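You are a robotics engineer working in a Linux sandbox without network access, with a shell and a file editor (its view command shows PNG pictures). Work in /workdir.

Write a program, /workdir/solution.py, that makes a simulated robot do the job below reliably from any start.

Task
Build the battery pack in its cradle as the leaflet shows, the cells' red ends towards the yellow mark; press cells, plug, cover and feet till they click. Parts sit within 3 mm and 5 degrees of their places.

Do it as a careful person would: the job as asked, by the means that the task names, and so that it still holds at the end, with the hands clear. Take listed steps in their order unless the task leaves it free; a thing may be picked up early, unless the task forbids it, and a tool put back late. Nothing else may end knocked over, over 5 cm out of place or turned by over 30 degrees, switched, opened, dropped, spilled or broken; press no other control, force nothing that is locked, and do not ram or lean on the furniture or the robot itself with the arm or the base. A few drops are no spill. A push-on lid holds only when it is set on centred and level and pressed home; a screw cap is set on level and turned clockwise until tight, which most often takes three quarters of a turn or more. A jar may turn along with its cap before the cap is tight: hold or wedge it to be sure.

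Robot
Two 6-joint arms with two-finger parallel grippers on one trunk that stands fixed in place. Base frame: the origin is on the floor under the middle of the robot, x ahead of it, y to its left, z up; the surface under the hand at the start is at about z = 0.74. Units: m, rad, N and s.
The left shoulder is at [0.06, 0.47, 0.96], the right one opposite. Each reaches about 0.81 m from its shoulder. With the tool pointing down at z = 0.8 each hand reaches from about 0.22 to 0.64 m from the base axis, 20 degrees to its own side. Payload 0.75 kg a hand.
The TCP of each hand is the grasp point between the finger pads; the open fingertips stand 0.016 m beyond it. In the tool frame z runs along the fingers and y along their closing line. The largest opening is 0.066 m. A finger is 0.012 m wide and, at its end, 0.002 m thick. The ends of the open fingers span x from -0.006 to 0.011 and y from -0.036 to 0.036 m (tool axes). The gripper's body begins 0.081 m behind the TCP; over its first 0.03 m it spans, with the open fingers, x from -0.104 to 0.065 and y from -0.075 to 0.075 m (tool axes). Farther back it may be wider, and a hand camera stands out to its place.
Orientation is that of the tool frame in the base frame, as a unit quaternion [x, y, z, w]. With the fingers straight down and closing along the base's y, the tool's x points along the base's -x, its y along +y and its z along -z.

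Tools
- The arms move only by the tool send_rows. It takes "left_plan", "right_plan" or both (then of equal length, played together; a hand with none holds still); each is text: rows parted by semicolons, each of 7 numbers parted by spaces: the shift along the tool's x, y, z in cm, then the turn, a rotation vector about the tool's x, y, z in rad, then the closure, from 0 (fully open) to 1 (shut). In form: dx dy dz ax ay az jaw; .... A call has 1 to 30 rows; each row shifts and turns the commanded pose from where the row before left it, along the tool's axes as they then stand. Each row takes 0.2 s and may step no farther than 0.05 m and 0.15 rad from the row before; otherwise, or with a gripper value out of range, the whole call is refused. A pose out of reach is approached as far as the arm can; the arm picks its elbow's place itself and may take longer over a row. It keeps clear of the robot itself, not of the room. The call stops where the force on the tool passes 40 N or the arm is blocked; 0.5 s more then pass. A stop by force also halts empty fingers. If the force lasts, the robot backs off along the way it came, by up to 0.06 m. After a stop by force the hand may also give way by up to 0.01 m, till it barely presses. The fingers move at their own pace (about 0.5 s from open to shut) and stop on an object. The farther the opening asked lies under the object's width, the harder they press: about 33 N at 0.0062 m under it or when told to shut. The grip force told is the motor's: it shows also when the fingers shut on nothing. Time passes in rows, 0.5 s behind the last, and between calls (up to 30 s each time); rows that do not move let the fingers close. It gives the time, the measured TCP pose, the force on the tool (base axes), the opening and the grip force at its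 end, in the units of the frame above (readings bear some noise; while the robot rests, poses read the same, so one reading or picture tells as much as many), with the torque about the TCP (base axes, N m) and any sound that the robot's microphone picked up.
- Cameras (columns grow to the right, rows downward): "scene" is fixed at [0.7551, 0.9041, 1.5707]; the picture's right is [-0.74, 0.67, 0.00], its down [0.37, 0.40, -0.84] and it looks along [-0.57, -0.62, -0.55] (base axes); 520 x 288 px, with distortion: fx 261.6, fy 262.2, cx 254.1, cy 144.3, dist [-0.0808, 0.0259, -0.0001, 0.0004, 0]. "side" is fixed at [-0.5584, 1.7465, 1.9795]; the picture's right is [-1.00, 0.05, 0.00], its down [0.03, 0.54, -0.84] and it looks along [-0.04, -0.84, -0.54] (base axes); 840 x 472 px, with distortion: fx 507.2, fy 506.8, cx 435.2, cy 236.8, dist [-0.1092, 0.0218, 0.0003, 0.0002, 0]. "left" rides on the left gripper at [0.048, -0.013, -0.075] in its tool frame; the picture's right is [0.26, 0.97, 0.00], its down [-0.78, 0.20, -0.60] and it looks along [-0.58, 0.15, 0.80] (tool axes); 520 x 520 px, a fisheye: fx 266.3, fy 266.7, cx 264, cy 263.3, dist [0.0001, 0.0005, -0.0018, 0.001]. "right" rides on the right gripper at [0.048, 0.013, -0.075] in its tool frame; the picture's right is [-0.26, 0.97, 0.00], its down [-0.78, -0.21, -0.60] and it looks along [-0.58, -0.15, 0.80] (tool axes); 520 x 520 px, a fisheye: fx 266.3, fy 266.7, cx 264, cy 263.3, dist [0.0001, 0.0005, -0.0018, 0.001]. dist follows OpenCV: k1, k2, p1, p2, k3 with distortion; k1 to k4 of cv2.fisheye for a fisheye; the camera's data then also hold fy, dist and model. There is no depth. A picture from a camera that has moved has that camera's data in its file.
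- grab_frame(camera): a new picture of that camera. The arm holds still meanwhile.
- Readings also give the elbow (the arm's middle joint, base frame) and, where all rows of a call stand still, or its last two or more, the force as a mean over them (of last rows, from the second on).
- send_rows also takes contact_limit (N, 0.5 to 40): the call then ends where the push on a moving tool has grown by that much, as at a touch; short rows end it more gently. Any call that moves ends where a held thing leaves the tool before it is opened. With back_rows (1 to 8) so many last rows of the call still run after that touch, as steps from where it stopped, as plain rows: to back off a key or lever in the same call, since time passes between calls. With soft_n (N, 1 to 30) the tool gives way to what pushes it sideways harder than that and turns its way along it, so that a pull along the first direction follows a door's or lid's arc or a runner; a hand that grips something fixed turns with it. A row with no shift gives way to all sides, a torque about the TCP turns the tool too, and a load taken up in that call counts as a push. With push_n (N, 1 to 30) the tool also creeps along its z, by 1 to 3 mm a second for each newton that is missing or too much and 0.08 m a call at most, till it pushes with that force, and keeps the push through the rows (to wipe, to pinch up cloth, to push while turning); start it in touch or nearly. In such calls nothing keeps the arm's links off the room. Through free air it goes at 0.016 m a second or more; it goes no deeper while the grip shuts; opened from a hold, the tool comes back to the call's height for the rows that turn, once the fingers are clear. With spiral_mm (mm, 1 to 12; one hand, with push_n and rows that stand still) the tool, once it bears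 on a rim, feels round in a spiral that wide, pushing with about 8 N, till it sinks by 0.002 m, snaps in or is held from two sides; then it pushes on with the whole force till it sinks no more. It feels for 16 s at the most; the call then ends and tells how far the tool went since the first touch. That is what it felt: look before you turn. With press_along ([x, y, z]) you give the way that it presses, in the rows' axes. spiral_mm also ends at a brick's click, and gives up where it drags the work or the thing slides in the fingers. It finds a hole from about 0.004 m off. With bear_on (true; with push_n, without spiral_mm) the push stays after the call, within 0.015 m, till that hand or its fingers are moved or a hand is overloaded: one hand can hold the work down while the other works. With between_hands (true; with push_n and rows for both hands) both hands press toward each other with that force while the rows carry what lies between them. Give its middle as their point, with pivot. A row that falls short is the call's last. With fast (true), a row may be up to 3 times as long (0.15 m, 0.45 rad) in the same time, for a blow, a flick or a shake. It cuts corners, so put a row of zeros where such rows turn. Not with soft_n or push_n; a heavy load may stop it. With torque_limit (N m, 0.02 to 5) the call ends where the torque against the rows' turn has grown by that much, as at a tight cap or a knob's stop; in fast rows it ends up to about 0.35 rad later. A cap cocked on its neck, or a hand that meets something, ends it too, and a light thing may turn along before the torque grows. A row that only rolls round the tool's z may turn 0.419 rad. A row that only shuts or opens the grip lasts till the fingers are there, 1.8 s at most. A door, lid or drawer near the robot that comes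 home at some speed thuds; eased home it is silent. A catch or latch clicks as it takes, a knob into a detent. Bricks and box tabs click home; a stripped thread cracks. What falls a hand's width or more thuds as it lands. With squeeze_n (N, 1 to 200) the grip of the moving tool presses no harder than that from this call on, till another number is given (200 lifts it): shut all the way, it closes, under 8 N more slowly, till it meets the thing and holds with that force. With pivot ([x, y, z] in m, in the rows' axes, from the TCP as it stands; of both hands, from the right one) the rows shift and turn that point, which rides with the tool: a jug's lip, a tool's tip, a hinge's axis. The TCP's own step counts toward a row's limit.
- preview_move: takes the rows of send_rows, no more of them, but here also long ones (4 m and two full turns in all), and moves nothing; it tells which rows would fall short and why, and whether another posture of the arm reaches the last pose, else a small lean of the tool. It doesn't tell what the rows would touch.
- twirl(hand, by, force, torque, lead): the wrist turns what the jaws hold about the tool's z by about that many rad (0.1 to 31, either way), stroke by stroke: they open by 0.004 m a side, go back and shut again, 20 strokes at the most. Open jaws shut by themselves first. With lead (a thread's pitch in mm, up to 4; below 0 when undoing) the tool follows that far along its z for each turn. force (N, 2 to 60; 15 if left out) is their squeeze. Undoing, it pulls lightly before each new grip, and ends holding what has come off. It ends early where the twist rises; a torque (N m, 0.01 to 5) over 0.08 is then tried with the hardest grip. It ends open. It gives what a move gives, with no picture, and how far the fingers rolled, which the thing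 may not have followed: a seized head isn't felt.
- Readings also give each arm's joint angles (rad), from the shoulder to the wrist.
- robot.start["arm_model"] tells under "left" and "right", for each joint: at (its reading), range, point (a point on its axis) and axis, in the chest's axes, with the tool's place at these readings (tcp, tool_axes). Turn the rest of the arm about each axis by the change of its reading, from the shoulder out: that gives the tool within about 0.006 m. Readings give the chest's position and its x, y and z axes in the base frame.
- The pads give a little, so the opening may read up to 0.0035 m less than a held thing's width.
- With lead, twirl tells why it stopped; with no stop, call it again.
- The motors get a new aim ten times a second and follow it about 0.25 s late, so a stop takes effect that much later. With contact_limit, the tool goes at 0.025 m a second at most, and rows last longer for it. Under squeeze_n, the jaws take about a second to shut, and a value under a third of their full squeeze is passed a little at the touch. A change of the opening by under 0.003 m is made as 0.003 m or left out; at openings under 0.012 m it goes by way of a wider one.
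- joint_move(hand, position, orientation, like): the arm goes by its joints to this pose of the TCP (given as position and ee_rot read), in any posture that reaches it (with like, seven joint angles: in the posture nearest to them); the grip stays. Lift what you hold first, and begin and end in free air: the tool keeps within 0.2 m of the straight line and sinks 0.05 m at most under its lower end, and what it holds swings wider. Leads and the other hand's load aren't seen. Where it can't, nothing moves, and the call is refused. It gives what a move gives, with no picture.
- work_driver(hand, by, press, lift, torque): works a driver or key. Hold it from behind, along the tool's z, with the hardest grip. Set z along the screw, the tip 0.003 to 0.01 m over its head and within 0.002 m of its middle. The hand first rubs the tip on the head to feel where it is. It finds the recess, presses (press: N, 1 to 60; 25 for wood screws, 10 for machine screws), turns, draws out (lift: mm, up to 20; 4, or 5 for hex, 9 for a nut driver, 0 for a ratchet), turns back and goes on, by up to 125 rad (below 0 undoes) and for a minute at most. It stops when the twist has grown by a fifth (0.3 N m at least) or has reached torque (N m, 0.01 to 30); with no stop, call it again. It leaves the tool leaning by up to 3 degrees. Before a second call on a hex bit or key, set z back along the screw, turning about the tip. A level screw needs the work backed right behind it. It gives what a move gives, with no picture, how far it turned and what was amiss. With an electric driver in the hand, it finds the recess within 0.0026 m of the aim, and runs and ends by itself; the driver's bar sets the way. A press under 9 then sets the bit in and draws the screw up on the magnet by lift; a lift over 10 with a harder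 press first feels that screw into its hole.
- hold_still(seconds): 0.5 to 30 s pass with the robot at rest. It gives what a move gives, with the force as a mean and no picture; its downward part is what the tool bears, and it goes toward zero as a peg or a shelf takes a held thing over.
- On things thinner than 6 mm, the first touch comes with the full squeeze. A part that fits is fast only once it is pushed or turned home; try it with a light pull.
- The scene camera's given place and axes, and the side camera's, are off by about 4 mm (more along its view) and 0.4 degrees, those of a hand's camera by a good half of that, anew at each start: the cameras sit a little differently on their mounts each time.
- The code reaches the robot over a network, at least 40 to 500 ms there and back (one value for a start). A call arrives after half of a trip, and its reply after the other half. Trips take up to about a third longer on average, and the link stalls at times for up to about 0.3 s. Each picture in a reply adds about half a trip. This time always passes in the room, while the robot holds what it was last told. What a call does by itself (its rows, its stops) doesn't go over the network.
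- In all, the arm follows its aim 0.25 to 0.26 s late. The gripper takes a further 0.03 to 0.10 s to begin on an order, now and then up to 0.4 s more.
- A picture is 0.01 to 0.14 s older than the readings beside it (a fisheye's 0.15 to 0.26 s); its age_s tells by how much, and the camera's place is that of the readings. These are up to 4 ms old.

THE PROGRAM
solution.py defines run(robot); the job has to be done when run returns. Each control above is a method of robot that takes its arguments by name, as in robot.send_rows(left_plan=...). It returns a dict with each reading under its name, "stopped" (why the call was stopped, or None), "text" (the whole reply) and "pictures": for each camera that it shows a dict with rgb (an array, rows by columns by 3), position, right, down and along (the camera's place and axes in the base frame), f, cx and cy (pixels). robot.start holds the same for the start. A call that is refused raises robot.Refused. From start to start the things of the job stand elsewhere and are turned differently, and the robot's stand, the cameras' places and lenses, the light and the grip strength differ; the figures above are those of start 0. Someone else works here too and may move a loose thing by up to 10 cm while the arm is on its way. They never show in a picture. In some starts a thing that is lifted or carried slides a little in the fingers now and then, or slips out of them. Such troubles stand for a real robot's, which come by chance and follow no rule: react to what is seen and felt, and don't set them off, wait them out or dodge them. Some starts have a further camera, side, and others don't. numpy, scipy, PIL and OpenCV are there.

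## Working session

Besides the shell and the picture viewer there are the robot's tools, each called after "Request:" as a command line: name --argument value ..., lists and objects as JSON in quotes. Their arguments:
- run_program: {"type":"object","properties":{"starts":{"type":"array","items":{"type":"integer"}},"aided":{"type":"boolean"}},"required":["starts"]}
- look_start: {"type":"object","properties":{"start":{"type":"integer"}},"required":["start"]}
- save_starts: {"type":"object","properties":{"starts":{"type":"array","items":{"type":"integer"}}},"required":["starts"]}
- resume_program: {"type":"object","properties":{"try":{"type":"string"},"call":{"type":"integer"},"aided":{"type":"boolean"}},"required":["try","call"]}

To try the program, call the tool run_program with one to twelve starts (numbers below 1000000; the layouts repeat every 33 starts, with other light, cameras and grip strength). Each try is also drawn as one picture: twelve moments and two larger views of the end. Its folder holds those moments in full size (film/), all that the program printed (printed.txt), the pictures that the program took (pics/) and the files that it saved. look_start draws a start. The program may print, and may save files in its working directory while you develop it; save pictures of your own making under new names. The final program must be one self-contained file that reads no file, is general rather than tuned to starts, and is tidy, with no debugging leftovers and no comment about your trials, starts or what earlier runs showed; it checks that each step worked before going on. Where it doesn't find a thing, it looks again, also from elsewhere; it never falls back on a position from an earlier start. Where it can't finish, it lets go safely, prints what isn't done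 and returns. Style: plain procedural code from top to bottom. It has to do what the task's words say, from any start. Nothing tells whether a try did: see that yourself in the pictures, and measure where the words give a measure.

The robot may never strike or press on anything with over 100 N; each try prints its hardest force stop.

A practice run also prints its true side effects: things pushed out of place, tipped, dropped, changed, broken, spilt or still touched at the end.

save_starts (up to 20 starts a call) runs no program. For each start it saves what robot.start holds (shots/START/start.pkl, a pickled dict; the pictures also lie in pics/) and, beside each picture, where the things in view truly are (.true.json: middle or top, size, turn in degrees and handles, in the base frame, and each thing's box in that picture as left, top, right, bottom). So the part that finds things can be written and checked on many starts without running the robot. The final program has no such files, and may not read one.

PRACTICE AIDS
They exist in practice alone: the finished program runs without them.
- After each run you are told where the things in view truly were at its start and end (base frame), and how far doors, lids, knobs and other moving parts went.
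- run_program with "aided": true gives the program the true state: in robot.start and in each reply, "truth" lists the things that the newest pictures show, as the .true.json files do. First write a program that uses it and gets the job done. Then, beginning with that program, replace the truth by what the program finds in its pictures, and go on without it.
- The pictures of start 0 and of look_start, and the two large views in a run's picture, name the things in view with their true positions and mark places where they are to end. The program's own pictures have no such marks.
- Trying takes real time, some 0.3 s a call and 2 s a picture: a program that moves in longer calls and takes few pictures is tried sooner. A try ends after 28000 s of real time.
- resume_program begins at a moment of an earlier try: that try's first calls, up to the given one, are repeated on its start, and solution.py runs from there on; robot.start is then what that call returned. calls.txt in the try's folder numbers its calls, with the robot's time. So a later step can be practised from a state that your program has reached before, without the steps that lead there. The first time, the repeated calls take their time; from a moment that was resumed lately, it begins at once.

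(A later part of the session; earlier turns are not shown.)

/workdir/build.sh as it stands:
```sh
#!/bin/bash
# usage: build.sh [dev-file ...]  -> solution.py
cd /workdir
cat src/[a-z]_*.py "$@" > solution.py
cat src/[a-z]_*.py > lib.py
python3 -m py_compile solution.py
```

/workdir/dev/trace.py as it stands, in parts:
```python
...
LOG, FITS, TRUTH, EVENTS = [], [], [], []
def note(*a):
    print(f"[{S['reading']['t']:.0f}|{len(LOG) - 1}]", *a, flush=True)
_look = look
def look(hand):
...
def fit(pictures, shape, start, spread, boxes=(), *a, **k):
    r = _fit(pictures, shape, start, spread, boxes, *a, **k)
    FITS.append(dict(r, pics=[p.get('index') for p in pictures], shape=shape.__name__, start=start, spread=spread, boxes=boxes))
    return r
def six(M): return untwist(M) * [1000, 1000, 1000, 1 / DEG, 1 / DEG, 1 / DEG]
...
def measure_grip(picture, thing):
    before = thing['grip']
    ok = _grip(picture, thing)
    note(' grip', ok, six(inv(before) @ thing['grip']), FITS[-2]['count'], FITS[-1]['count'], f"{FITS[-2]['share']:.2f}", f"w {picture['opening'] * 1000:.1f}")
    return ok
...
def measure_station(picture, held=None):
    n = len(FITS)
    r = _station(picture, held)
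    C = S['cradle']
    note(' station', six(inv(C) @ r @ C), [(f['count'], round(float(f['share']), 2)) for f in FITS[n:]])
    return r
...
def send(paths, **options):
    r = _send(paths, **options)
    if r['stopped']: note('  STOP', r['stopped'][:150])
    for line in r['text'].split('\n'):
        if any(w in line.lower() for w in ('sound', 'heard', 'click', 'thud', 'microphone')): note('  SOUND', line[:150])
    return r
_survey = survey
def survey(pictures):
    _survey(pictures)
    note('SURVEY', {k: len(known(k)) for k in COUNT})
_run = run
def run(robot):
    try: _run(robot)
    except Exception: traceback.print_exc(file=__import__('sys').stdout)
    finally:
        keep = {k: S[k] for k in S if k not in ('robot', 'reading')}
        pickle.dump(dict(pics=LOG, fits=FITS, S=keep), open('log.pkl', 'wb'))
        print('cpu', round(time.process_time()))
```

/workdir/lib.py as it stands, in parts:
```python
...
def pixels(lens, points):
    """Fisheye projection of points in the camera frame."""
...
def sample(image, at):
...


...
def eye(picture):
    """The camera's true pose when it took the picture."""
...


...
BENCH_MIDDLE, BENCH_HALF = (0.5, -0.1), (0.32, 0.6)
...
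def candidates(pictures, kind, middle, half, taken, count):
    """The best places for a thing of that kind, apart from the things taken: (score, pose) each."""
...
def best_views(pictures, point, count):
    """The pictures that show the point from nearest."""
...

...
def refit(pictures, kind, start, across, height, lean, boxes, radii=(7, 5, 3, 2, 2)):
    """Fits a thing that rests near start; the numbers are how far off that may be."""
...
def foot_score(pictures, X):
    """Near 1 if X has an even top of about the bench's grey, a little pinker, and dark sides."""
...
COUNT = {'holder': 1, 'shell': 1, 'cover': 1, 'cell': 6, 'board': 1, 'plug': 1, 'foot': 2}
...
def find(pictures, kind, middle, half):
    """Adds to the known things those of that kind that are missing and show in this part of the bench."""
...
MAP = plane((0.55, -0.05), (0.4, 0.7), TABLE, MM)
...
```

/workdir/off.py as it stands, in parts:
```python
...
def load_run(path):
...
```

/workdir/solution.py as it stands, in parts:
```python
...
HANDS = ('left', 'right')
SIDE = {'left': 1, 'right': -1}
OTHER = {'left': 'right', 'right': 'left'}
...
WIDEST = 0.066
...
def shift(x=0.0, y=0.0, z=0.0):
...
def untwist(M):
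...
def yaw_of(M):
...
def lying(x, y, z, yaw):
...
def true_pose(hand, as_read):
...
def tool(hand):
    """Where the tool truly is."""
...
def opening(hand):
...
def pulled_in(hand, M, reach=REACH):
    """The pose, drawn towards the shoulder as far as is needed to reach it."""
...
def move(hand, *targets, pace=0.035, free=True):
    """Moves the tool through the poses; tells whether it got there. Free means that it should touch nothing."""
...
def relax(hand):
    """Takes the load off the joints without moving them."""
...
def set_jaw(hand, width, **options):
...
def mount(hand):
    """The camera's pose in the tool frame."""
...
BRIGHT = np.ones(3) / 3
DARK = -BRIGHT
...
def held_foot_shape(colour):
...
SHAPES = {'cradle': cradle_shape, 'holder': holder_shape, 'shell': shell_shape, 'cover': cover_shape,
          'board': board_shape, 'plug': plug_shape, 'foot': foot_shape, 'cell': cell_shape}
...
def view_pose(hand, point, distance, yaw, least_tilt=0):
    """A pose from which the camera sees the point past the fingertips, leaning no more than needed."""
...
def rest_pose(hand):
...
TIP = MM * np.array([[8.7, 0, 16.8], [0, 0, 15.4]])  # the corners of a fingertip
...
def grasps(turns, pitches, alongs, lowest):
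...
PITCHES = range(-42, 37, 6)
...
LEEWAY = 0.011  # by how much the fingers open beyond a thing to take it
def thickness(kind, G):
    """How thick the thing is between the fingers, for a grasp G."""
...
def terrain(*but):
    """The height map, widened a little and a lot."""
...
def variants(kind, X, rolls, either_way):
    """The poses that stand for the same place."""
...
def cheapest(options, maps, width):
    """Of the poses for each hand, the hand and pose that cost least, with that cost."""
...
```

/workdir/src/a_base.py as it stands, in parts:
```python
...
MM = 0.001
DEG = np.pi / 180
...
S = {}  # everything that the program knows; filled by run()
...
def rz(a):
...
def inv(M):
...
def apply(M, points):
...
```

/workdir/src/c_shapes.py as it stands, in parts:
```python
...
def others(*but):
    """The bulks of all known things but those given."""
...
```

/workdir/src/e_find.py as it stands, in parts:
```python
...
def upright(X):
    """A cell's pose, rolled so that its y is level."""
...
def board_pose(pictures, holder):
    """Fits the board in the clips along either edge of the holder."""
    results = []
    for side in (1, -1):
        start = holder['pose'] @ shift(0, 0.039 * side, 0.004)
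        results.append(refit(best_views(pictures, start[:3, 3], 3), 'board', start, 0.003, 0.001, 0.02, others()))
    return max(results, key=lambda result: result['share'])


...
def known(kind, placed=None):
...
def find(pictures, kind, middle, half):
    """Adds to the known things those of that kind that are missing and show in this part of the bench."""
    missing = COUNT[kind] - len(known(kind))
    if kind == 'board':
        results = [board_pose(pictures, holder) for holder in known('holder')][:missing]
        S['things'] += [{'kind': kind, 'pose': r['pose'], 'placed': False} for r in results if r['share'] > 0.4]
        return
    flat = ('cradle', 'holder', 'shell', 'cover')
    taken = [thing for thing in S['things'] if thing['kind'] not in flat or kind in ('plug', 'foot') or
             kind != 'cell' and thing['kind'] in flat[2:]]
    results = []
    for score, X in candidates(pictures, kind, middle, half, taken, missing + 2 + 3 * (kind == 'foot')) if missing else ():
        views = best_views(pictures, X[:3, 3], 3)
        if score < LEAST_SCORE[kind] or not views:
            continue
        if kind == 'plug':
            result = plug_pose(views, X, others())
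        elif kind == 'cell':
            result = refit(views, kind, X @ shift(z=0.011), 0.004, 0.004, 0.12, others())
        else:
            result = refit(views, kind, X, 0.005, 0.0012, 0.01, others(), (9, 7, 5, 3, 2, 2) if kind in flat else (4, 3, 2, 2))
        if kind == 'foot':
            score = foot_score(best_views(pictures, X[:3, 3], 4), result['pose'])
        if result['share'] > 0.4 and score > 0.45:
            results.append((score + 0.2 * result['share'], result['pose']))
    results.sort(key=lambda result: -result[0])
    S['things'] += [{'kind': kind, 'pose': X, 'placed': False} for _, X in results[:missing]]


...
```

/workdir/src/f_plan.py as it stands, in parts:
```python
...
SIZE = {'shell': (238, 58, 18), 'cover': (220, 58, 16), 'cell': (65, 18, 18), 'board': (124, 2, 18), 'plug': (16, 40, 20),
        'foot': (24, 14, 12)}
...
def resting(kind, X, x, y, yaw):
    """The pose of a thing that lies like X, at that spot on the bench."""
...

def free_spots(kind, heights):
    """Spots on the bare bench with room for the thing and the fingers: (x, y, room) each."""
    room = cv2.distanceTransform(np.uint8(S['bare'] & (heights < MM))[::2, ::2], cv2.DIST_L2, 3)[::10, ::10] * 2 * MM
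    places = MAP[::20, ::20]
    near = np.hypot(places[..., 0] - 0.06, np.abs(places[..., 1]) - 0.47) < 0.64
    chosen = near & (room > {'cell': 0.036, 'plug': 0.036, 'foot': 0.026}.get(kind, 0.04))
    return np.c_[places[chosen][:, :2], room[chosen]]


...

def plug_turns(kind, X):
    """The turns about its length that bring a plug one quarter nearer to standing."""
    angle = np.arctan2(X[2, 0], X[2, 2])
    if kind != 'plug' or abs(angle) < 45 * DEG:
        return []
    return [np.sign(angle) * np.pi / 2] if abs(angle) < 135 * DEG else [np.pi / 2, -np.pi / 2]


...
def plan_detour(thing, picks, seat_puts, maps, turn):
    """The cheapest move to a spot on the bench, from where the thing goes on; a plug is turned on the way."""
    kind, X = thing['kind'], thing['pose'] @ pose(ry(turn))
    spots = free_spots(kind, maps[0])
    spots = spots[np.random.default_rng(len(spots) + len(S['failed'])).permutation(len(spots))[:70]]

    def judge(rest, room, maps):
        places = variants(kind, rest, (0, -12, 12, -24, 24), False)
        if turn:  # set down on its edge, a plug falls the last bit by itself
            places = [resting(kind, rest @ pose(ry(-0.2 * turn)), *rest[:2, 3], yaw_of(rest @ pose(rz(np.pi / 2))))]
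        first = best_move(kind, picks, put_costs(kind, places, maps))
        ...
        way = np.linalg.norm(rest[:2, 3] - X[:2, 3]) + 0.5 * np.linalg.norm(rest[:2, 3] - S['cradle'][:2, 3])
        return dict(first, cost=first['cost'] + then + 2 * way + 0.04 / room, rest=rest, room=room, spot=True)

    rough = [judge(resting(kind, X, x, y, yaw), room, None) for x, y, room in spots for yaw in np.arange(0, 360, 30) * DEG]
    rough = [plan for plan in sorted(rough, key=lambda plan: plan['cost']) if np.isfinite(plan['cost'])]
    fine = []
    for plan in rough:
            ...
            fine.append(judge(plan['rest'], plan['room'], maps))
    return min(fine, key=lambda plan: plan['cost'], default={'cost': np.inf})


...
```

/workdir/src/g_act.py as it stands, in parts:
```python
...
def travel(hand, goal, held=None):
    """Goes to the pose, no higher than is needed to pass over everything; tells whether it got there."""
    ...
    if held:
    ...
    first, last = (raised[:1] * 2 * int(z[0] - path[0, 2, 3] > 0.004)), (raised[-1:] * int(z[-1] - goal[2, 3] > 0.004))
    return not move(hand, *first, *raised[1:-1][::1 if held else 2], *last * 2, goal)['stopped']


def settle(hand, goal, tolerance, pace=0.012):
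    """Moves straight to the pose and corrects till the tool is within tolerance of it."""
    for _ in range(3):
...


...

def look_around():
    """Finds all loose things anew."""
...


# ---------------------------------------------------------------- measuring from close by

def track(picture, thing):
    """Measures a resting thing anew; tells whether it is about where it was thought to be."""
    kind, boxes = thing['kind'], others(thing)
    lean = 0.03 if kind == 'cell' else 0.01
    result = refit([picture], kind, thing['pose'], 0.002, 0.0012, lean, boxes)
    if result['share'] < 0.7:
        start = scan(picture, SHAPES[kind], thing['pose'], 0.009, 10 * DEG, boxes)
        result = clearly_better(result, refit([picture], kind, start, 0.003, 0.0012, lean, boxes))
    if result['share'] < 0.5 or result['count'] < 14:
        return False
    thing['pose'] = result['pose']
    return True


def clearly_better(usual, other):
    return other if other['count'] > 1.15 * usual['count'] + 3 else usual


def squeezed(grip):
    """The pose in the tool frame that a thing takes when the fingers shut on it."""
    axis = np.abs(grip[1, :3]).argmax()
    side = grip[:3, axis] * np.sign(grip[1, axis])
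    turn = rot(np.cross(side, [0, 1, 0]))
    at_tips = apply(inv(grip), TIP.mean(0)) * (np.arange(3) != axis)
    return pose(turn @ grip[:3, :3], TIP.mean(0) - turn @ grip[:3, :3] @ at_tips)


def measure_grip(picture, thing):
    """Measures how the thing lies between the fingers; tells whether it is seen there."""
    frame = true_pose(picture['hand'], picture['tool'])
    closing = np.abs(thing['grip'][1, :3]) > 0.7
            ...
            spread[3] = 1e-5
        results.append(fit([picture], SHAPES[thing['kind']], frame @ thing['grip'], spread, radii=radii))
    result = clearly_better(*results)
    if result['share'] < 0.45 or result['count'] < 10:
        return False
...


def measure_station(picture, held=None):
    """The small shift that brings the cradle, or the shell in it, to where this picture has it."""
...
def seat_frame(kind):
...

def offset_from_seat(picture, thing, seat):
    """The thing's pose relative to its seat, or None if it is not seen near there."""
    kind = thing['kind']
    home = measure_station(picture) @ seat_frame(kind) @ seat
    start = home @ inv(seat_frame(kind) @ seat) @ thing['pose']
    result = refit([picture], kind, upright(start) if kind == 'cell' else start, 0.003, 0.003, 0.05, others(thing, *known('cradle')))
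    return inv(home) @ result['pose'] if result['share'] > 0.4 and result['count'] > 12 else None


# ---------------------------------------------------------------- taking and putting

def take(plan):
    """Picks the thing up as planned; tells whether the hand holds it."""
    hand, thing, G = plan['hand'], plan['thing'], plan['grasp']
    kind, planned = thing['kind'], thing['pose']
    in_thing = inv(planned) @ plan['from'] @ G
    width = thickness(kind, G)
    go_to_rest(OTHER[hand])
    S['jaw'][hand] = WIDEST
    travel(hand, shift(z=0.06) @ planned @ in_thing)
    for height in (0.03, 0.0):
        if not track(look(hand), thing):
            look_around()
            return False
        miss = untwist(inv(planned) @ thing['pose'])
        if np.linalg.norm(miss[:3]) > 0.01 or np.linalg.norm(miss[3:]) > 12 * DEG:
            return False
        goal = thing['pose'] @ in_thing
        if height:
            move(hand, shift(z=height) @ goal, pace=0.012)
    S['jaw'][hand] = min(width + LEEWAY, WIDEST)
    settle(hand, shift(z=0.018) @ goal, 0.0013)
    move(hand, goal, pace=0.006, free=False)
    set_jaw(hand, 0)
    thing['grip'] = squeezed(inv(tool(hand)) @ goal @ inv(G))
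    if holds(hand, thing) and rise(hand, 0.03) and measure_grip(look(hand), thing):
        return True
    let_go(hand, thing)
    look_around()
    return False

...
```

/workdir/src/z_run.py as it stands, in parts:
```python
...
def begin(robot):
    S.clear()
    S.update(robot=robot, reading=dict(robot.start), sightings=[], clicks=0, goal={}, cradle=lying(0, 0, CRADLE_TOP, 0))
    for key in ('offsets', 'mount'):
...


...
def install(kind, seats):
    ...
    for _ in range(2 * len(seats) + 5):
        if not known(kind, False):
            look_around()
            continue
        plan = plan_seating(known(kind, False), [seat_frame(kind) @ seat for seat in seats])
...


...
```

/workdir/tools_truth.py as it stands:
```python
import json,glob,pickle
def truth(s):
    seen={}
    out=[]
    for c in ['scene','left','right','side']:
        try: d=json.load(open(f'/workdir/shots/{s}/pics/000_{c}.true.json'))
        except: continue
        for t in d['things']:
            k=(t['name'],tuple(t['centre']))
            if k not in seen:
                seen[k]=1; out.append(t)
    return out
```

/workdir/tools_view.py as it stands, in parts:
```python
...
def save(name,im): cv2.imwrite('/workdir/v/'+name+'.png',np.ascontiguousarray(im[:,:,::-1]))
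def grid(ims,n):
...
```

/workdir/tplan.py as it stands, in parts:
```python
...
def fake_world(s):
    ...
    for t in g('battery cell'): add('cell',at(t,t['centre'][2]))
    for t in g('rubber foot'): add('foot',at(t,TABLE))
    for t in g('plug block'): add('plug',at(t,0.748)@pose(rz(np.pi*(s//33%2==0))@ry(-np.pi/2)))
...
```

```bash
cd /workdir; python3 - <<'E'
s=open('src/f_plan.py').read()
a=s.index('def free_spots('); b=s.index('def plug_turns(')
s=s[:a]+'''def free_places(kind, heights):
    """Some hundred places on the bare bench with room for the thing and the fingers: (x, y, yaw, room) each."""
    room = cv2.distanceTransform(np.uint8(S['bare'] & (heights < MM)), cv2.DIST_L2, 3) * MM
    length, width = np.array(SIZE[kind][1::-1] if kind == 'plug' else SIZE[kind][:2]) * MM
    spots = MAP[::15, ::15].reshape(-1, 3)
    spots = spots[(np.hypot(spots[:, 0] - 0.06, np.abs(spots[:, 1]) - 0.47) < 0.66) & (room[::15, ::15].ravel() > 0.03)]
    places = []
    for yaw in np.arange(0, 360, 15) * DEG:
        spine = np.linspace(-1, 1, 9)[:, None] * (length - width) / 2 * rz(yaw + np.pi / 2 * (kind == 'plug'))[:2, 0]
        least = sample(room, (spots[:, None, :2] + spine - MAP[0, 0, :2]) / MM).min(1) - width / 2
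        places += [(x, y, yaw, margin) for (x, y, _), margin in zip(spots, least) if margin > (0.012 if width > 0.05 else 0.022)]
    return np.random.default_rng(len(S['failed'])).permutation(places)[:700]


'''+s[b:]
s=s.replace('''    spots = free_spots(kind, maps[0])
    spots = spots[np.random.default_rng(len(spots) + len(S['failed'])).permutation(len(spots))[:70]]
''','')
a=s.index("    rough = [judge(resting("); b=s.index("    return min(fine, key")
s=s[:a]+'''    rough = [judge(resting(kind, X, x, y, yaw), room, None) for x, y, yaw, room in free_places(kind, maps[0])]
    fine = [judge(plan['rest'], plan['room'], maps) for plan in sorted(rough, key=lambda plan: plan['cost'])[:25]]
'''+s[b:]
s=s.replace("2 * way + 0.04 / room","2 * way + 0.03 / room")
open('src/f_plan.py','w').write(s)
E
./build.sh; (./py tplan.py 3 8 12 15 21 13 41 45 > v/p1.txt 2>&1 &  ./py tplan.py 22 24 29 32 30 27 55 62 > v/p2.txt 2>&1; wait); cat v/p1.txt v/p2.txt | cut -c1-330
```

```text
3 [ 54. -10.] ce>R2(6,6) sh>L7(0,0) sh:R5(29,29) ce:R0(0,14) ce:R0(11,0) ce:R1(16,24) ce:R0(11,0) ce:R3(32,29) ce>L2(13,6) ce:R0(13,6) bo:R2(11,11) pl>R5(30,42) pl:R0(0,0) co:R0(11,11) fo:R0(0,0) fo>R4(18,18) fo:R2(29,29) 17
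8 [49.  5.] ce>L2(0,0) ce>L1(0,11) ce>L2(21,18) ce>L3(24,0) sh:L0(6,6) ce:L0(0,7) ce:L0(6,9) ce:R1(0,21) ce:L0(0,0) ce:L0(11,0) ce:L2(26,24) bo:L2(6,6) pl>R15(24,24) pl>R5(30,42) pl:R0(6,6) co:R2(29,29) fo:R1(18,18) fo>R2(0,0) fo:L1(18,18) 25
12 [44. -0.] ce>R2(0,0) ce>R2(11,0) ce>R2(18,18) sh:L0(6,6) ce:L0(0,7) ce:R0(6,9) ce:L1(24,0) ce:R0(6,6) ce:R0(0,0) ce:R3(29,29) bo:L2(6,6) pl>R12(0,0) pl>R5(30,42) pl:R0(0,0) co:R0(6,6) fo:R0(0,0) fo:R2(29,29) 19
15 [49. -5.] ce>R8(13,6) ce>L2(24,6) sh:L2(11,11) ce:R0(6,9) ce:L0(6,9) ce:R0(6,9) ce:R0(6,6) ce:L0(6,6) ce:R0(6,6) bo:R2(6,6) pl>R12(18,18) pl>R5(30,42) pl:R0(0,0) co:R0(11,11) fo:R0(0,0) fo:R2(29,29) 14
21 [49. -5.] ce>R2(0,0) ce>R1(6,13) ce>L3(29,21) sh:L1(24,24) ce:R0(6,9) ce:L0(6,9) ce:R0(6,9) ce:R0(6,6) ce:R0(6,6) ce:L1(16,11) bo:R2(6,6) pl>R12(11,11) pl>R5(30,42) pl:R0(0,0) co:R0(11,11) fo:R0(0,0) fo:R2(29,29) 12
13 [54. -5.] ce>R10(11,0) ce>R10(13,6) ce>R12(18,18) sh>L5(11,11) sh:L4(36,36) ce:R0(6,9) ce:L1(6,21) ce:R0(11,18) ce:R0(0,0) ce:R2(11,13) ce:L7(37,13) bo:R5(24,24) pl>R5(30,42) pl:R0(0,0) co:R2(18,18) fo:R0(6,6) fo>R4(24,24) fo:L1(24,24) 22
41 [49.  5.] ce>L2(0,0) ce>L1(0,11) ce>L2(21,18) ce>L3(24,0) sh:L0(6,6) ce:L0(0,7) ce:L0(6,9) ce:R1(0,21) ce:L0(0,0) ce:L0(11,0) ce:L2(26,24) bo:L2(6,6) pl>R5(30,42) pl:R0(6,6) co:R2(29,29) fo:R1(18,18) fo>R2(0,0) fo:L1(18,18) 25
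45 [44. -0.] ce>R2(0,0) ce>R2(11,0) ce>R2(18,18) sh:L0(6,6) ce:L0(0,7) ce:R0(6,9) ce:L1(24,0) ce:R0(6,6) ce:R0(0,0) ce:R3(29,29) bo:L2(6,6) pl>R12(0,0) pl>R5(30,42) pl:R0(0,0) co:R0(6,6) fo:R0(0,0) fo:R2(29,29) 18
22 [49. -0.] ce>L2(6,6) sh:L1(6,6) ce:L0(6,15) ce:R0(6,9) ce:L0(6,9) ce:R0(0,0) ce:L0(11,0) ce:L5(32,29) bo:L3(11,11) pl>R12(11,11) pl>R5(30,42) pl:R0(0,0) co:R1(24,24) fo:R0(6,6) fo>R3(11,11) fo:L0(0,0) 14
24 [54. -0.] ce>L2(11,0) ce>R3(11,11) sh:L3(29,29) ce:R0(6,15) ce:L0(6,15) ce:L1(11,24) ce:R1(11,11) ce:R3(29,29) ce>L3(29,29) ce:L0(11,11) bo:L5(29,29) pl>R12(0,0) pl>R5(30,42) pl:R0(6,6) co>R3(0,0) co:R2(29,29) fo:R1(18,18) fo>R3(24,24) fo:L0(11,11) 21
29 [49.  5.] ce>L1(0,0) sh:L0(6,6) ce:L0(0,7) ce:R0(6,15) ce:L0(6,9) ce:R1(11,11) ce:L1(16,11) ce:L1(24,0) bo:L2(6,6) pl>R17(29,29) pl>R5(30,42) pl:R0(6,6) co:R2(29,29) fo:R1(18,18) fo>R4(24,24) fo:L1(18,18) 9
32 [49. -5.] ce>R1(11,0) ce>L3(16,11) sh>L2(0,0) sh:L1(24,24) ce:R0(6,9) ce:R0(6,9) ce:L0(13,9) ce:R0(6,6) ce:L1(11,11) ce:R3(26,11) bo:R2(6,6) pl>R12(6,6) pl>R5(30,42) pl:R0(0,0) co:R0(11,11) fo:R0(0,0) fo:R2(29,29) 12
30 [54. -5.] ce>R15(24,0) sh>L5(0,0) sh:L4(36,36) ce:R0(6,9) ce:R0(11,18) ce:L1(21,22) ce:R0(0,0) ce:L3(26,24) ce:R16(29,18) bo:R5(24,24) pl>R5(30,42) pl:R0(0,0) co:R1(18,18) fo:R0(6,6) fo>R4(36,36) fo:L1(24,24) 11
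27 [54. 10.] ce>L1(0,0) ce>L2(11,11) sh:L0(6,6) ce:L0(6,9) ce:L0(0,0) ce:L1(16,24) ce:L1(16,11) ce:R7(26,27) ce:L7(37,11) bo:L2(6,6) pl:R12(48,42) co>R4(11,11) co:L2(29,29) fo>R2(0,0) fo:L0(11,11) fo>R2(0,0) fo:L1(24,24) 17
55 [49. -0.] ce>L2(6,6) sh:L1(6,6) ce:L0(6,15) ce:R0(6,9) ce:L0(6,9) ce:R0(0,0) ce:L0(11,0) ce:L5(32,29) bo:L3(11,11) pl>R12(11,11) pl>R5(30,42) pl:R0(0,0) co:R1(24,24) fo:R0(6,6) fo>R3(11,11) fo:L0(0,0) 13
62 [49.  5.] ce>L1(0,0) sh:L0(6,6) ce:L0(0,7) ce:R0(6,15) ce:L0(6,9) ce:R1(11,11) ce:L1(16,11) ce:L1(24,0) bo:L2(6,6) pl>L9(36,36) pl:R0(6,6) co:R2(29,29) fo:R1(18,18) fo>R4(24,24) fo:L1(18,18) 11
```

```bash
cd /workdir; cat > tfoot.py <<'E'
from off import *
from tools_truth import truth
import sys
ims=[]
for a in sys.argv[1:]:
    s=int(a.split('start')[-1].split('/')[-1])%33
    d=load_run(a); P=d['pics'][:8]; T=[t for t in truth(s) if t['name']=='rubber foot']; S['things']=[dict(kind='cradle',pose=S['cradle'],placed=True)]
    for kind in list(COUNT)[:-1]: find(P,kind,BENCH_MIDDLE,BENCH_HALF)
    line=f'{s}: '; hit=set()
    for score,X in candidates(P,'foot',BENCH_MIDDLE,BENCH_HALF,S['things'],8):
        views=best_views(P,X[:3,3],3)
        r=refit(views,'foot',X,0.005,0.0012,0.01,others(),(4,3,2,2)); fs=foot_score(best_views(P,X[:3,3],4),r['pose'])
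        e=[np.linalg.norm(r['pose'][:2,3]-t['centre'][:2]) for t in T]
        line+=f"{score:.2f}/{r['share']:.2f}/{fs:.2f}{'*' if min(e)<0.015 else ''} "
    print(line,len(T))
    for t in T:
      for p in best_views(P,np.array(t['centre']),2):
        at=pixels(p,apply(inv(eye(p)),np.array(t['centre'])[None]))[0].astype(int)
        c=np.pad(p['rgb'],((30,30),(30,30),(0,0)))[at[1]:at[1]+60,at[0]:at[0]+60]
        im=cv2.resize(c,None,fx=2.5,fy=2.5,interpolation=cv2.INTER_CUBIC); cv2.putText(im,f"{s} {np.linalg.norm(eye(p)[:3,3]-t['centre']):.2f}",(3,15),0,.5,(255,0,0)); ims.append(im)
save('a',grid(ims,8))
E
./py tfoot.py data/0 data/1 data/2 data/10 data/22 data/27 runs/015_start0 runs/015_start1
```

```text
0: 1.91/0.50/-2.59 1.90/0.94/0.81* 1.66/0.73/0.98* 1.57/0.51/-0.50 1.49/0.48/-1.23 1.49/0.48/-0.79 1.47/0.42/-1.57 1.38/0.41/-0.36  2
1: 1.86/0.91/1.00* 1.78/0.49/-4.29 1.76/0.70/-1.41 1.68/0.35/-3.63 1.60/0.38/-8.79 1.58/0.49/0.96* 1.56/0.56/-0.64 1.55/0.43/-9.89  2
2: 1.97/0.77/-1.63 1.88/0.76/1.00* 1.63/0.51/-1.36 1.60/0.48/-1.21 1.57/0.38/-3.82 1.53/0.56/0.95* 1.47/0.28/-2.84 1.47/0.38/-1.97  2
10: 1.84/0.67/-0.89 1.71/0.72/0.98* 1.65/0.87/0.96* 1.52/0.75/-1.33 1.44/0.60/-0.57 1.40/0.43/-2.14 1.34/0.20/0.03 1.33/0.33/-8.34  2
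22: 1.97/0.48/-2.48 1.73/0.45/-5.77 1.73/0.47/0.97* 1.65/0.53/-0.51 1.63/0.72/0.98* 1.41/0.45/-2.35 1.41/0.27/-0.17 1.39/0.31/-5.89  2
27: 1.77/0.63/-0.37 1.70/0.72/0.98* 1.62/0.71/0.94* 1.43/0.38/-1.70 1.43/0.61/0.12 1.41/0.48/-0.92 1.39/0.43/-1.89 1.34/0.38/-264.66  2
0: 1.95/0.52/-2.70 1.89/0.96/0.81* 1.67/0.73/0.99* 1.51/0.45/-1.84 1.51/0.45/-1.76 1.49/0.47/-0.53 1.43/0.46/-0.44 1.40/0.43/-17.07  2
1: 1.86/0.67/-0.35 1.83/0.91/0.97* 1.79/0.29/-9.68 1.67/0.42/-3.32 1.58/0.56/-0.30 1.54/0.59/0.96* 1.53/0.53/-5.87 1.50/0.46/-154.95  2
```

View /workdir/v/a.png

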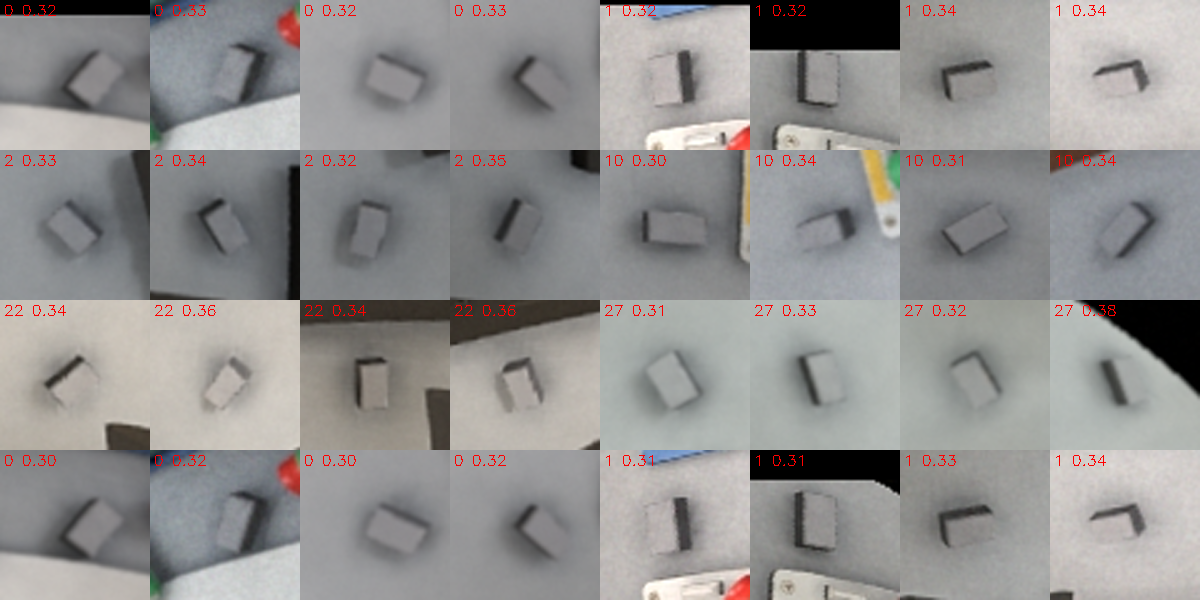

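```bash
cd /workdir; python3 - <<'E'
def sub(path, old, new, count=1):
    s=open(path).read(); assert old in s, (path, old[:60]); open(path,'w').write(s.replace(old,new,count))
sub('src/e_find.py',"missing + 2 + 3 * (kind == 'foot')","missing + 2 + 28 * (kind == 'foot')")
sub('src/e_find.py',"if result['share'] > 0.4 and score > 0.45:","if result['share'] > (0.3 if kind == 'foot' else 0.4) and score > 0.5:")
sub('src/e_find.py','''    S['things'] += [{'kind': kind, 'pose': X, 'placed': False} for _, X in results[:missing]]
''','''    for _, X in results:
        if len(known(kind)) < COUNT[kind] and all(np.linalg.norm((X - one['pose'])[:3, 3]) > 0.012 for one in known(kind)):
            S['things'].append({'kind': kind, 'pose': X, 'placed': False})
''')
s=open('src/g_act.py').read()
s=s.replace("return not move(hand, *first, *raised[1:-1][::1 if held else 2], *last * 2, goal)['stopped']","return move(hand, *first, *raised[1:-1][::1 if held else 2], *last * 2, goal)")
a=s.index('def settle('); b=s.index('def look_around(')
s=s[:a]+'''def settle(hand, goal, across, height, pace=0.012, free=True):
    """Moves straight to the pose and tries again while the tool misses it by more than across or height."""
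    for _ in range(4):
        if not move(hand, goal, pace=pace, free=free):
            return False
        miss = (tool(hand) - goal)[:3, 3]
        if np.hypot(miss[0], miss[1]) < across and abs(miss[2]) < height:
            break
    return True


def rise(hand, height):
    return move(hand, pulled_in(hand, shift(z=height) @ tool(hand), 0.6), pace=0.012, free=False)


def go_to_rest(hand):
    S['jaw'][hand] = WIDEST
    if np.linalg.norm(tool(hand)[:3, 3] - rest_pose(hand)[:3, 3]) > 0.03 and not travel(hand, rest_pose(hand)):
        rise(hand, 0.08)
        travel(hand, rest_pose(hand))


'''+s[b:]
s=s.replace('''# ---------------------------------------------------------------- measuring from close by
''','''# ---------------------------------------------------------------- measuring from close by

def close_views(point, count):
    """Pictures of the point from near by and from different sides."""
    options = {hand: [view_pose(hand, point, distance, yaw * DEG, tilt) for distance in (0.16, 0.22) for yaw in range(0, 360, 30)
                      for tilt in (0, 16)] for hand in HANDS}
    options = {hand: [M for M in poses if M is not None] for hand, poses in options.items()}
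    pictures, maps = [], terrain()
    for _ in range(count):
        cost, hand, M = cheapest(options, maps, WIDEST)
        if cost > 8:
            break
        go_to_rest(OTHER[hand])
        S['jaw'][hand] = WIDEST
        travel(hand, M)
        pictures.append(look(hand))
        options = {hand: [other for other in options[hand] if np.linalg.norm(((other - M) @ mount(hand))[:2, 3]) > 0.05]}
    return pictures


def inspect(thing):
    """Finds a small thing anew from near by; tells whether it is there."""
    kind, point = thing['kind'], thing['pose'][:3, 3]
    pictures = close_views(point, 2)
    if pictures:
        S['things'] = [one for one in S['things'] if one is not thing]
        count = len(S['things'])
        find(pictures, kind, point[:2], (0.06, 0.06))
        return len(S['things']) > count
    return True

''')
s=s.replace('''        results.append(fit([picture], SHAPES[thing['kind']], frame @ thing['grip'], spread, radii=radii))
    result = clearly_better(*results)
''','''        fits = [fit([picture], shape, frame @ thing['grip'], spread, radii=radii) for shape in shapes]
        results.append(max(fits, key=lambda result: result['count']))
    result = clearly_better(*results)
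''')
s=s.replace('''    results = []
    for slide, turn, radii''','''    shapes = [held_foot_shape(DARK), held_foot_shape(BRIGHT)] if thing['kind'] == 'foot' else [SHAPES[thing['kind']]]
    results = []
    for slide, turn, radii''')
a=s.index('def offset_from_seat(')
s=s[:a]+'''def offset_from_seat(picture, thing, seat):
    """The thing's pose relative to its seat, or None if it is not seen near there."""
    kind = thing['kind']
    home = measure_station(picture) @ seat_frame(kind) @ seat
    start = home @ inv(seat_frame(kind) @ seat) @ thing['pose']
    result = refit([picture], kind, upright(start) if kind == 'cell' else start, 0.003, 0.003, 0.05, others(thing, *known('cradle')))
    if result['share'] < 0.4 or result['count'] < 12:
        return None
    return min((inv(X) @ result['pose'] for X in variants(kind, home, (0,), True)), key=lambda X: -X[0, 0])


# ---------------------------------------------------------------- taking and putting

def holds(hand, thing):
    width = thickness(thing['kind'], inv(thing['grip']))
    return max(width - 0.005, 0.0001) < opening(hand) < width + 0.004


def let_go(hand, thing):
    relax(hand)
    thing['pose'] = tool(hand) @ thing['grip']
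    set_jaw(hand, thickness(thing['kind'], inv(thing['grip'])) + 0.004)
    rise(hand, 0.02)
    S['jaw'][hand] = WIDEST
    rise(hand, 0.025)


def take(plan):
    """Picks the thing up as planned; tells whether the hand holds it."""
    hand, thing, G = plan['hand'], plan['thing'], plan['grasp']
    kind, planned = thing['kind'], thing['pose']
    in_thing = inv(planned) @ plan['from'] @ G
    go_to_rest(OTHER[hand])
    S['jaw'][hand] = WIDEST
    there = travel(hand, shift(z=0.06) @ planned @ in_thing)
    for height in (0.03, 0.018):
        if not there or not track(look(hand), thing):
            return start_over(hand, planned @ in_thing)
        miss = untwist(inv(planned) @ thing['pose'])
        if np.linalg.norm(miss[:3]) > 0.01 or np.linalg.norm(miss[3:]) > 12 * DEG:
            return False
        goal = thing['pose'] @ in_thing
        if height < 0.02:
            S['jaw'][hand] = min(thickness(kind, G) + LEEWAY, WIDEST)
        there = settle(hand, shift(z=height) @ goal, 0.0013 if height < 0.02 else 0.01, 0.01)
    if not there or not settle(hand, goal, 0.003, 0.0013, 0.006, False):
        return start_over(hand, goal)
    set_jaw(hand, 0)
    at_pick = tool(hand)
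    thing['grip'] = squeezed(inv(at_pick) @ goal @ inv(G))
    if holds(hand, thing) and rise(hand, 0.03):
        if measure_grip(look(hand), thing):
            return True
        move(hand, at_pick, pace=0.007, free=False)
    let_go(hand, thing)
    return start_over(hand, goal)


def start_over(hand, grasp_pose):
    """Notes that a grasp has failed and looks at everything again."""
    S['failed'].append((hand, grasp_pose))
    rise(hand, 0.03)
    look_around()
    return False


def set_down(plan):
    """Puts the held thing on a free spot of the bench."""
    hand, thing = plan['hand'], plan['thing']
    goal = lambda height: shift(z=height) @ plan['to'] @ inv(thing['grip'])
    if travel(hand, goal(0.025), thing) and holds(hand, thing):
        measure_grip(look(hand), thing)
        move(hand, goal(0.004), goal(0), pace=0.007, free=False)
        push(hand, np.array([0, 0, -2.0]), 2, 0.001)
    let_go(hand, thing)
    thing['pose'] = plan['rest']
    if not track(look(hand), thing) and thing['kind'] != 'plug':
        look_around()


# How high over its seat a thing is still free, where it begins to bear, and how high its top is then.
MOUTH = {'shell': 0.010, 'cell': 0.016, 'board': 0.015, 'plug': 0.008, 'cover': 0.012, 'foot': 0.008}
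BEARS = {'shell': 0.0, 'cell': 0.004, 'board': 0.001, 'plug': 0.002, 'cover': 0.003, 'foot': 0.002}
TOP = {'cell': 9, 'plug': 10, 'cover': 16, 'foot': 12}  # mm over its origin; only these kinds click


def press(hand, forces):
    """Bears down with each force in turn, till something clicks; tells whether it has."""
    clicks = S['clicks']
    for force in forces:
        if S['clicks'] > clicks or push(hand, np.array([0, 0, -force]), 3, 0.0015)['stopped']:
            break
    return S['clicks'] > clicks


def press_with_fingertips(thing, place):
    """Presses on the top of a thing that lies loose in its seat; tells whether it has clicked."""
    kind = thing['kind']
    for along in {'cover': (0, -45, 45), 'cell': (0, -12, 12)}.get(kind, (0, 0)):
        poses = list(place @ np.array(grasps((0, 180), PITCHES, (along,), TOP[kind] + 5)))
        cost, hand, goal = cheapest(dict.fromkeys(HANDS, poses), terrain(thing), 0)
        if cost > 10:
            continue
        go_to_rest(OTHER[hand])
        S['jaw'][hand] = 0
        clicks = S['clicks']
        if travel(hand, shift(z=0.02) @ goal) and settle(hand, shift(z=0.006) @ goal, 0.001, 0.003):
            move(hand, shift(z=-0.002) @ goal, pace=0.003, free=False)
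            press(hand, (4, 10, 16, 22, 28) * (S['clicks'] == clicks))
            relax(hand)
        rise(hand, 0.03)
        if S['clicks'] > clicks:
            return True
    return False


def lower_into_seat(plan):
    """Brings the held thing down into its seat; tells how it has fared: lost, jammed, in or clicked."""
    hand, thing = plan['hand'], plan['thing']
    kind, place = thing['kind'], plan['to']
    goal = lambda height: shift(z=height) @ place @ inv(thing['grip'])
    for height, across in ((MOUTH[kind] + 0.003, 0.003), (MOUTH[kind], 0.0008)):
        picture = look(hand)
        measure_grip(picture, thing)
        place = measure_station(picture, thing) @ plan['to']
        if not settle(hand, goal(height), across, 0.003) or not holds(hand, thing):
            return 'lost'
    clicks = S['clicks']
    move(hand, goal(BEARS[kind]), pace=0.003, free=False)
    press(hand, (3, 8) * (S['clicks'] == clicks))
    over = lambda: (tool(hand) @ thing['grip'] - place)[2, 3]
    if kind in TOP and over() < BEARS[kind] + 0.004:
        press(hand, (14, 20, 26) * (S['clicks'] == clicks))
    if S['clicks'] > clicks:
        return 'clicked'
    return 'in' if over() < BEARS[kind] + (0.004 if kind in TOP else 0.003) else 'jammed'


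def put_in(plan, seat):
    """Brings the held thing into its seat and presses it home; tells whether it sits there."""
    hand, thing = plan['hand'], plan['thing']
    kind, state = thing['kind'], 'lost'
    if travel(hand, shift(z=MOUTH[kind] + 0.018) @ plan['to'] @ inv(thing['grip']), thing) and holds(hand, thing):
        state = lower_into_seat(plan)
    for _ in range(2):
        if state == 'jammed':
            relax(hand)
            state = lower_into_seat(plan) if rise(hand, MOUTH[kind]) else 'lost'
    let_go(hand, thing)
    if state == 'lost':
        look_around()
        return False
    if kind == 'shell':
        move(hand, view_pose(hand, plan['to'][:3, 3], 0.17, yaw_of(plan['to']) + np.pi / 2 * SIDE[hand]))
    offset = offset_from_seat(look(hand), thing, seat)
    home = seat_frame(kind) @ seat
    if state != 'clicked' and offset is None:
        look_around()
        return False
    if state != 'clicked':
        thing['pose'] = home @ offset
        near = np.abs(offset[:2, 3]).max() < (0.002 if kind == 'shell' else 0.004) and abs(yaw_of(offset)) < 4 * DEG
        if not near or (not press_with_fingertips(thing, home) if kind in TOP else state != 'in'):
            return False
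    thing.update(pose=home @ lying(*offset[:2, 3], 0, yaw_of(offset)) if kind == 'shell' else home, placed=True)
    return True
'''
open('src/g_act.py','w').write(s)
sub('src/z_run.py',"sightings=[], clicks=0,","sightings=[], failed=[], clicks=0,")
sub('src/z_run.py','''        if not known(kind, False):
            look_around()
''','''        if not known(kind, False) or kind == 'plug' and not inspect(known(kind)[0]):
            look_around()
''')
s=open('dev/trace.py').read()
s=s.replace("shape=shape.__name__","shape=shape.__name__.replace('<lambda>', 'foot_shape')")
s=s.replace("FITS[-2]['count'], FITS[-1]['count'], f\"{FITS[-2]['share']:.2f}\"","[(f['count'], round(float(f['share']), 2)) for f in FITS[n:]]")
s=s.replace("    before = thing['grip']\n","    before = thing['grip']; n = len(FITS)\n")
s=s.replace("""    for line in r['text'].split('\\n'):
        if any(w in line.lower() for w in ('sound', 'heard', 'click', 'thud', 'microphone')): note('  SOUND', line[:150])
""","""    for line in r['text'].split('\\n'):
        if not line.startswith(('t:', 'left', 'right', 'chest', 'stopped')): note('  SAID', line[:150])
""")
s=s.replace("_survey = survey\n","""CUR = {}
_push = push
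def push(hand, force, *a, **k):
    r = _push(hand, force, *a, **k)
    if CUR.get('plan') and not CUR['plan']['spot']:
        p = CUR['plan']; F = inv(seat_frame(p['thing']['kind']))
        at = (tool(hand) @ p['thing']['grip'])[:3, 3] if opening(hand) > 0.005 or p['thing']['kind'] == 'board' else apply(tool(hand), TIP.mean(0))
        note('  push', -force[2], (apply(F, at) - apply(F, p['to'][:3, 3])) * 1000, r[hand + '_wrist_force'][2])
    return r
_take = take
def take(plan):
    CUR['plan'] = plan
    r = _take(plan)
    note('TAKE', r, apply(inv(plan['thing']['grip']), TIP).round(4).ravel() * 1000 if r else '')
    return r
_lower = lower_into_seat
def lower_into_seat(plan):
    r = _lower(plan); note('LOWER', r); return r
_offset = offset_from_seat
def offset_from_seat(*a):
    r = _offset(*a); note(' offset', None if r is None else six(r), FITS[-1]['count'], f"{FITS[-1]['share']:.2f}"); return r
_tips = press_with_fingertips
def press_with_fingertips(*a):
    r = _tips(*a); note('TIPS', r); return r
_put = put_in
def put_in(plan, seat):
    r = _put(plan, seat); note('PUT', plan['thing']['kind'], r)
    CUR['bad'] = CUR.get('bad', 0) + (not r)
    if CUR['bad'] > 4: raise Exception('too many bad puts')
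    return r
_anchor = anchor
def anchor(hand):
    if LOG: note('ANCHOR', hand, tool(hand)[:3, 3] * 1000)
    _anchor(hand)
_inspect = inspect
def inspect(thing):
    r = _inspect(thing); note('INSPECT', r, [t['pose'][2, :3] for t in known(thing['kind'])]); return r
_survey = survey
""")
s=s.replace("""    note('SURVEY', {k: len(known(k)) for k in COUNT})""","""    note('SURVEY', ''.join(str(len(known(k))) for k in COUNT))
    CUR['surveys'] = CUR.get('surveys', 0) + 1
    if CUR['surveys'] > 7: raise Exception('too many surveys')""")
s=s.replace("""def note(*a):
    print(f"[{S['reading']['t']:.0f}|{len(LOG) - 1}]", *a, flush=True)""","""NOTES = open('notes.txt', 'w')
def note(*a):
    print(f"[{S['reading']['t']:.0f}|{len(LOG) - 1}]", *a, file=NOTES, flush=True)
    if a[0] in ('PUT', 'SURVEY', 'TIPS', '  STOP', 'ANCHOR'): EVENTS.append({'PUT': lambda: a[1][:2] + '+-'[not a[2]], 'SURVEY': lambda: 'S' + a[1], 'TIPS': lambda: 'tips' + '+-'[not a[1]], '  STOP': lambda: 'slip' if 'left the' in a[1] else 'STOP', 'ANCHOR': lambda: 'anchor'}[a[0]]())""")
s=s.replace("print('cpu', round(time.process_time()))","print(' '.join(EVENTS), 'cpu', round(time.process_time()))")
open('dev/trace.py','w').write(s)
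E
./build.sh dev/trace.py; python3 -m pyflakes solution.py 2>/dev/null | head; cat > t1.py <<'E'
from off import *
d=load_run('runs/015_start2'); S['failed']=[]
for i in (114,125,136,147,158,169):
    p=d['pics'][i]; t=[t for t in p['things'] if t['kind']=='foot' and 'grip' in t][0]; g=t['grip']
    fr=true_pose(p['hand'],p['tool'])
    r=[fit([p],held_foot_shape(c),fr@g,[0.0008]*3+[DEG]*3,radii=(5,3,2,2)) for c in (DARK,BRIGHT)]
    print(i,measure_grip(p,t),untwist(inv(g)@t['grip'])*([1000]*3+[57.3]*3),[(x['count'],round(x['share'],2)) for x in r])
for s in range(3):
    pl=known('plug')[0]['pose'][:3,3]+[0.1*s,-0.2,0]
    options = {hand: [view_pose(hand, pl, distance, yaw * DEG, tilt) for distance in (0.16, 0.22) for yaw in range(0, 360, 30) for tilt in (0, 16)] for hand in HANDS}
    options = {hand: [M for M in poses if M is not None] for hand, poses in options.items()}
    print(pl,cheapest(options,terrain(),WIDEST))
E
./py t1.py
```

```text
114 True [ 0.21 -0.94  2.79 -1.51  0.01  1.7 ] [(39, np.float64(0.8)), (9, np.float64(0.19))]
125 True [ 0.01 -1.24  3.14 -1.1  -0.03 -0.07] [(35, np.float64(0.76)), (4, np.float64(0.09))]
136 True [-0.58 -0.25  0.58 -0.01 -0.6   0.03] [(33, np.float64(0.87)), (0, np.float64(0.0))]
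147 True [ 0.17 -1.23  0.22 -0.21  0.05 -0.58] [(35, np.float64(0.8)), (8, np.float64(0.24))]
158 True [-1.04 -0.24  0.23  0.11 -0.38 -0.05] [(27, np.float64(0.73)), (3, np.float64(0.08))]
169 True [ 0.14 -1.15  0.55 -0.87  0.04  0.02] [(42, np.float64(0.93)), (1, np.float64(0.03))]
[ 0.49 -0.26  0.76] (np.float64(0.0), 'right', array([[-1.  ,  0.  ,  0.  ,  0.51],
       [ 0.  ,  1.  ,  0.  , -0.27],
       [ 0.  ,  0.  , -1.  ,  0.84],
       [ 0.  ,  0.  ,  0.  ,  1.  ]]))
[ 0.59 -0.26  0.76] (np.float64(0.0), 'right', array([[ 0.5 , -0.87,  0.  ,  0.59],
       [-0.87, -0.5 ,  0.  , -0.25],
       [ 0.  ,  0.  , -1.  ,  0.84],
       [ 0.  ,  0.  ,  0.  ,  1.  ]]))
[ 0.69 -0.26  0.76] (np.float64(0.17066666666615501), 'right', array([[ 0.47,  0.84,  0.26,  0.66],
       [ 0.86, -0.51,  0.09, -0.28],
       [ 0.21,  0.18, -0.96,  0.83],
       [ 0.  ,  0.  ,  0.  ,  1.  ]]))
```

```bash
cd /workdir; sed -i 's/return max(width - 0.005, 0.0001) < opening/return width - 0.005 < opening/' src/g_act.py; ./build.sh dev/trace.py
```

```text
(no output)
```

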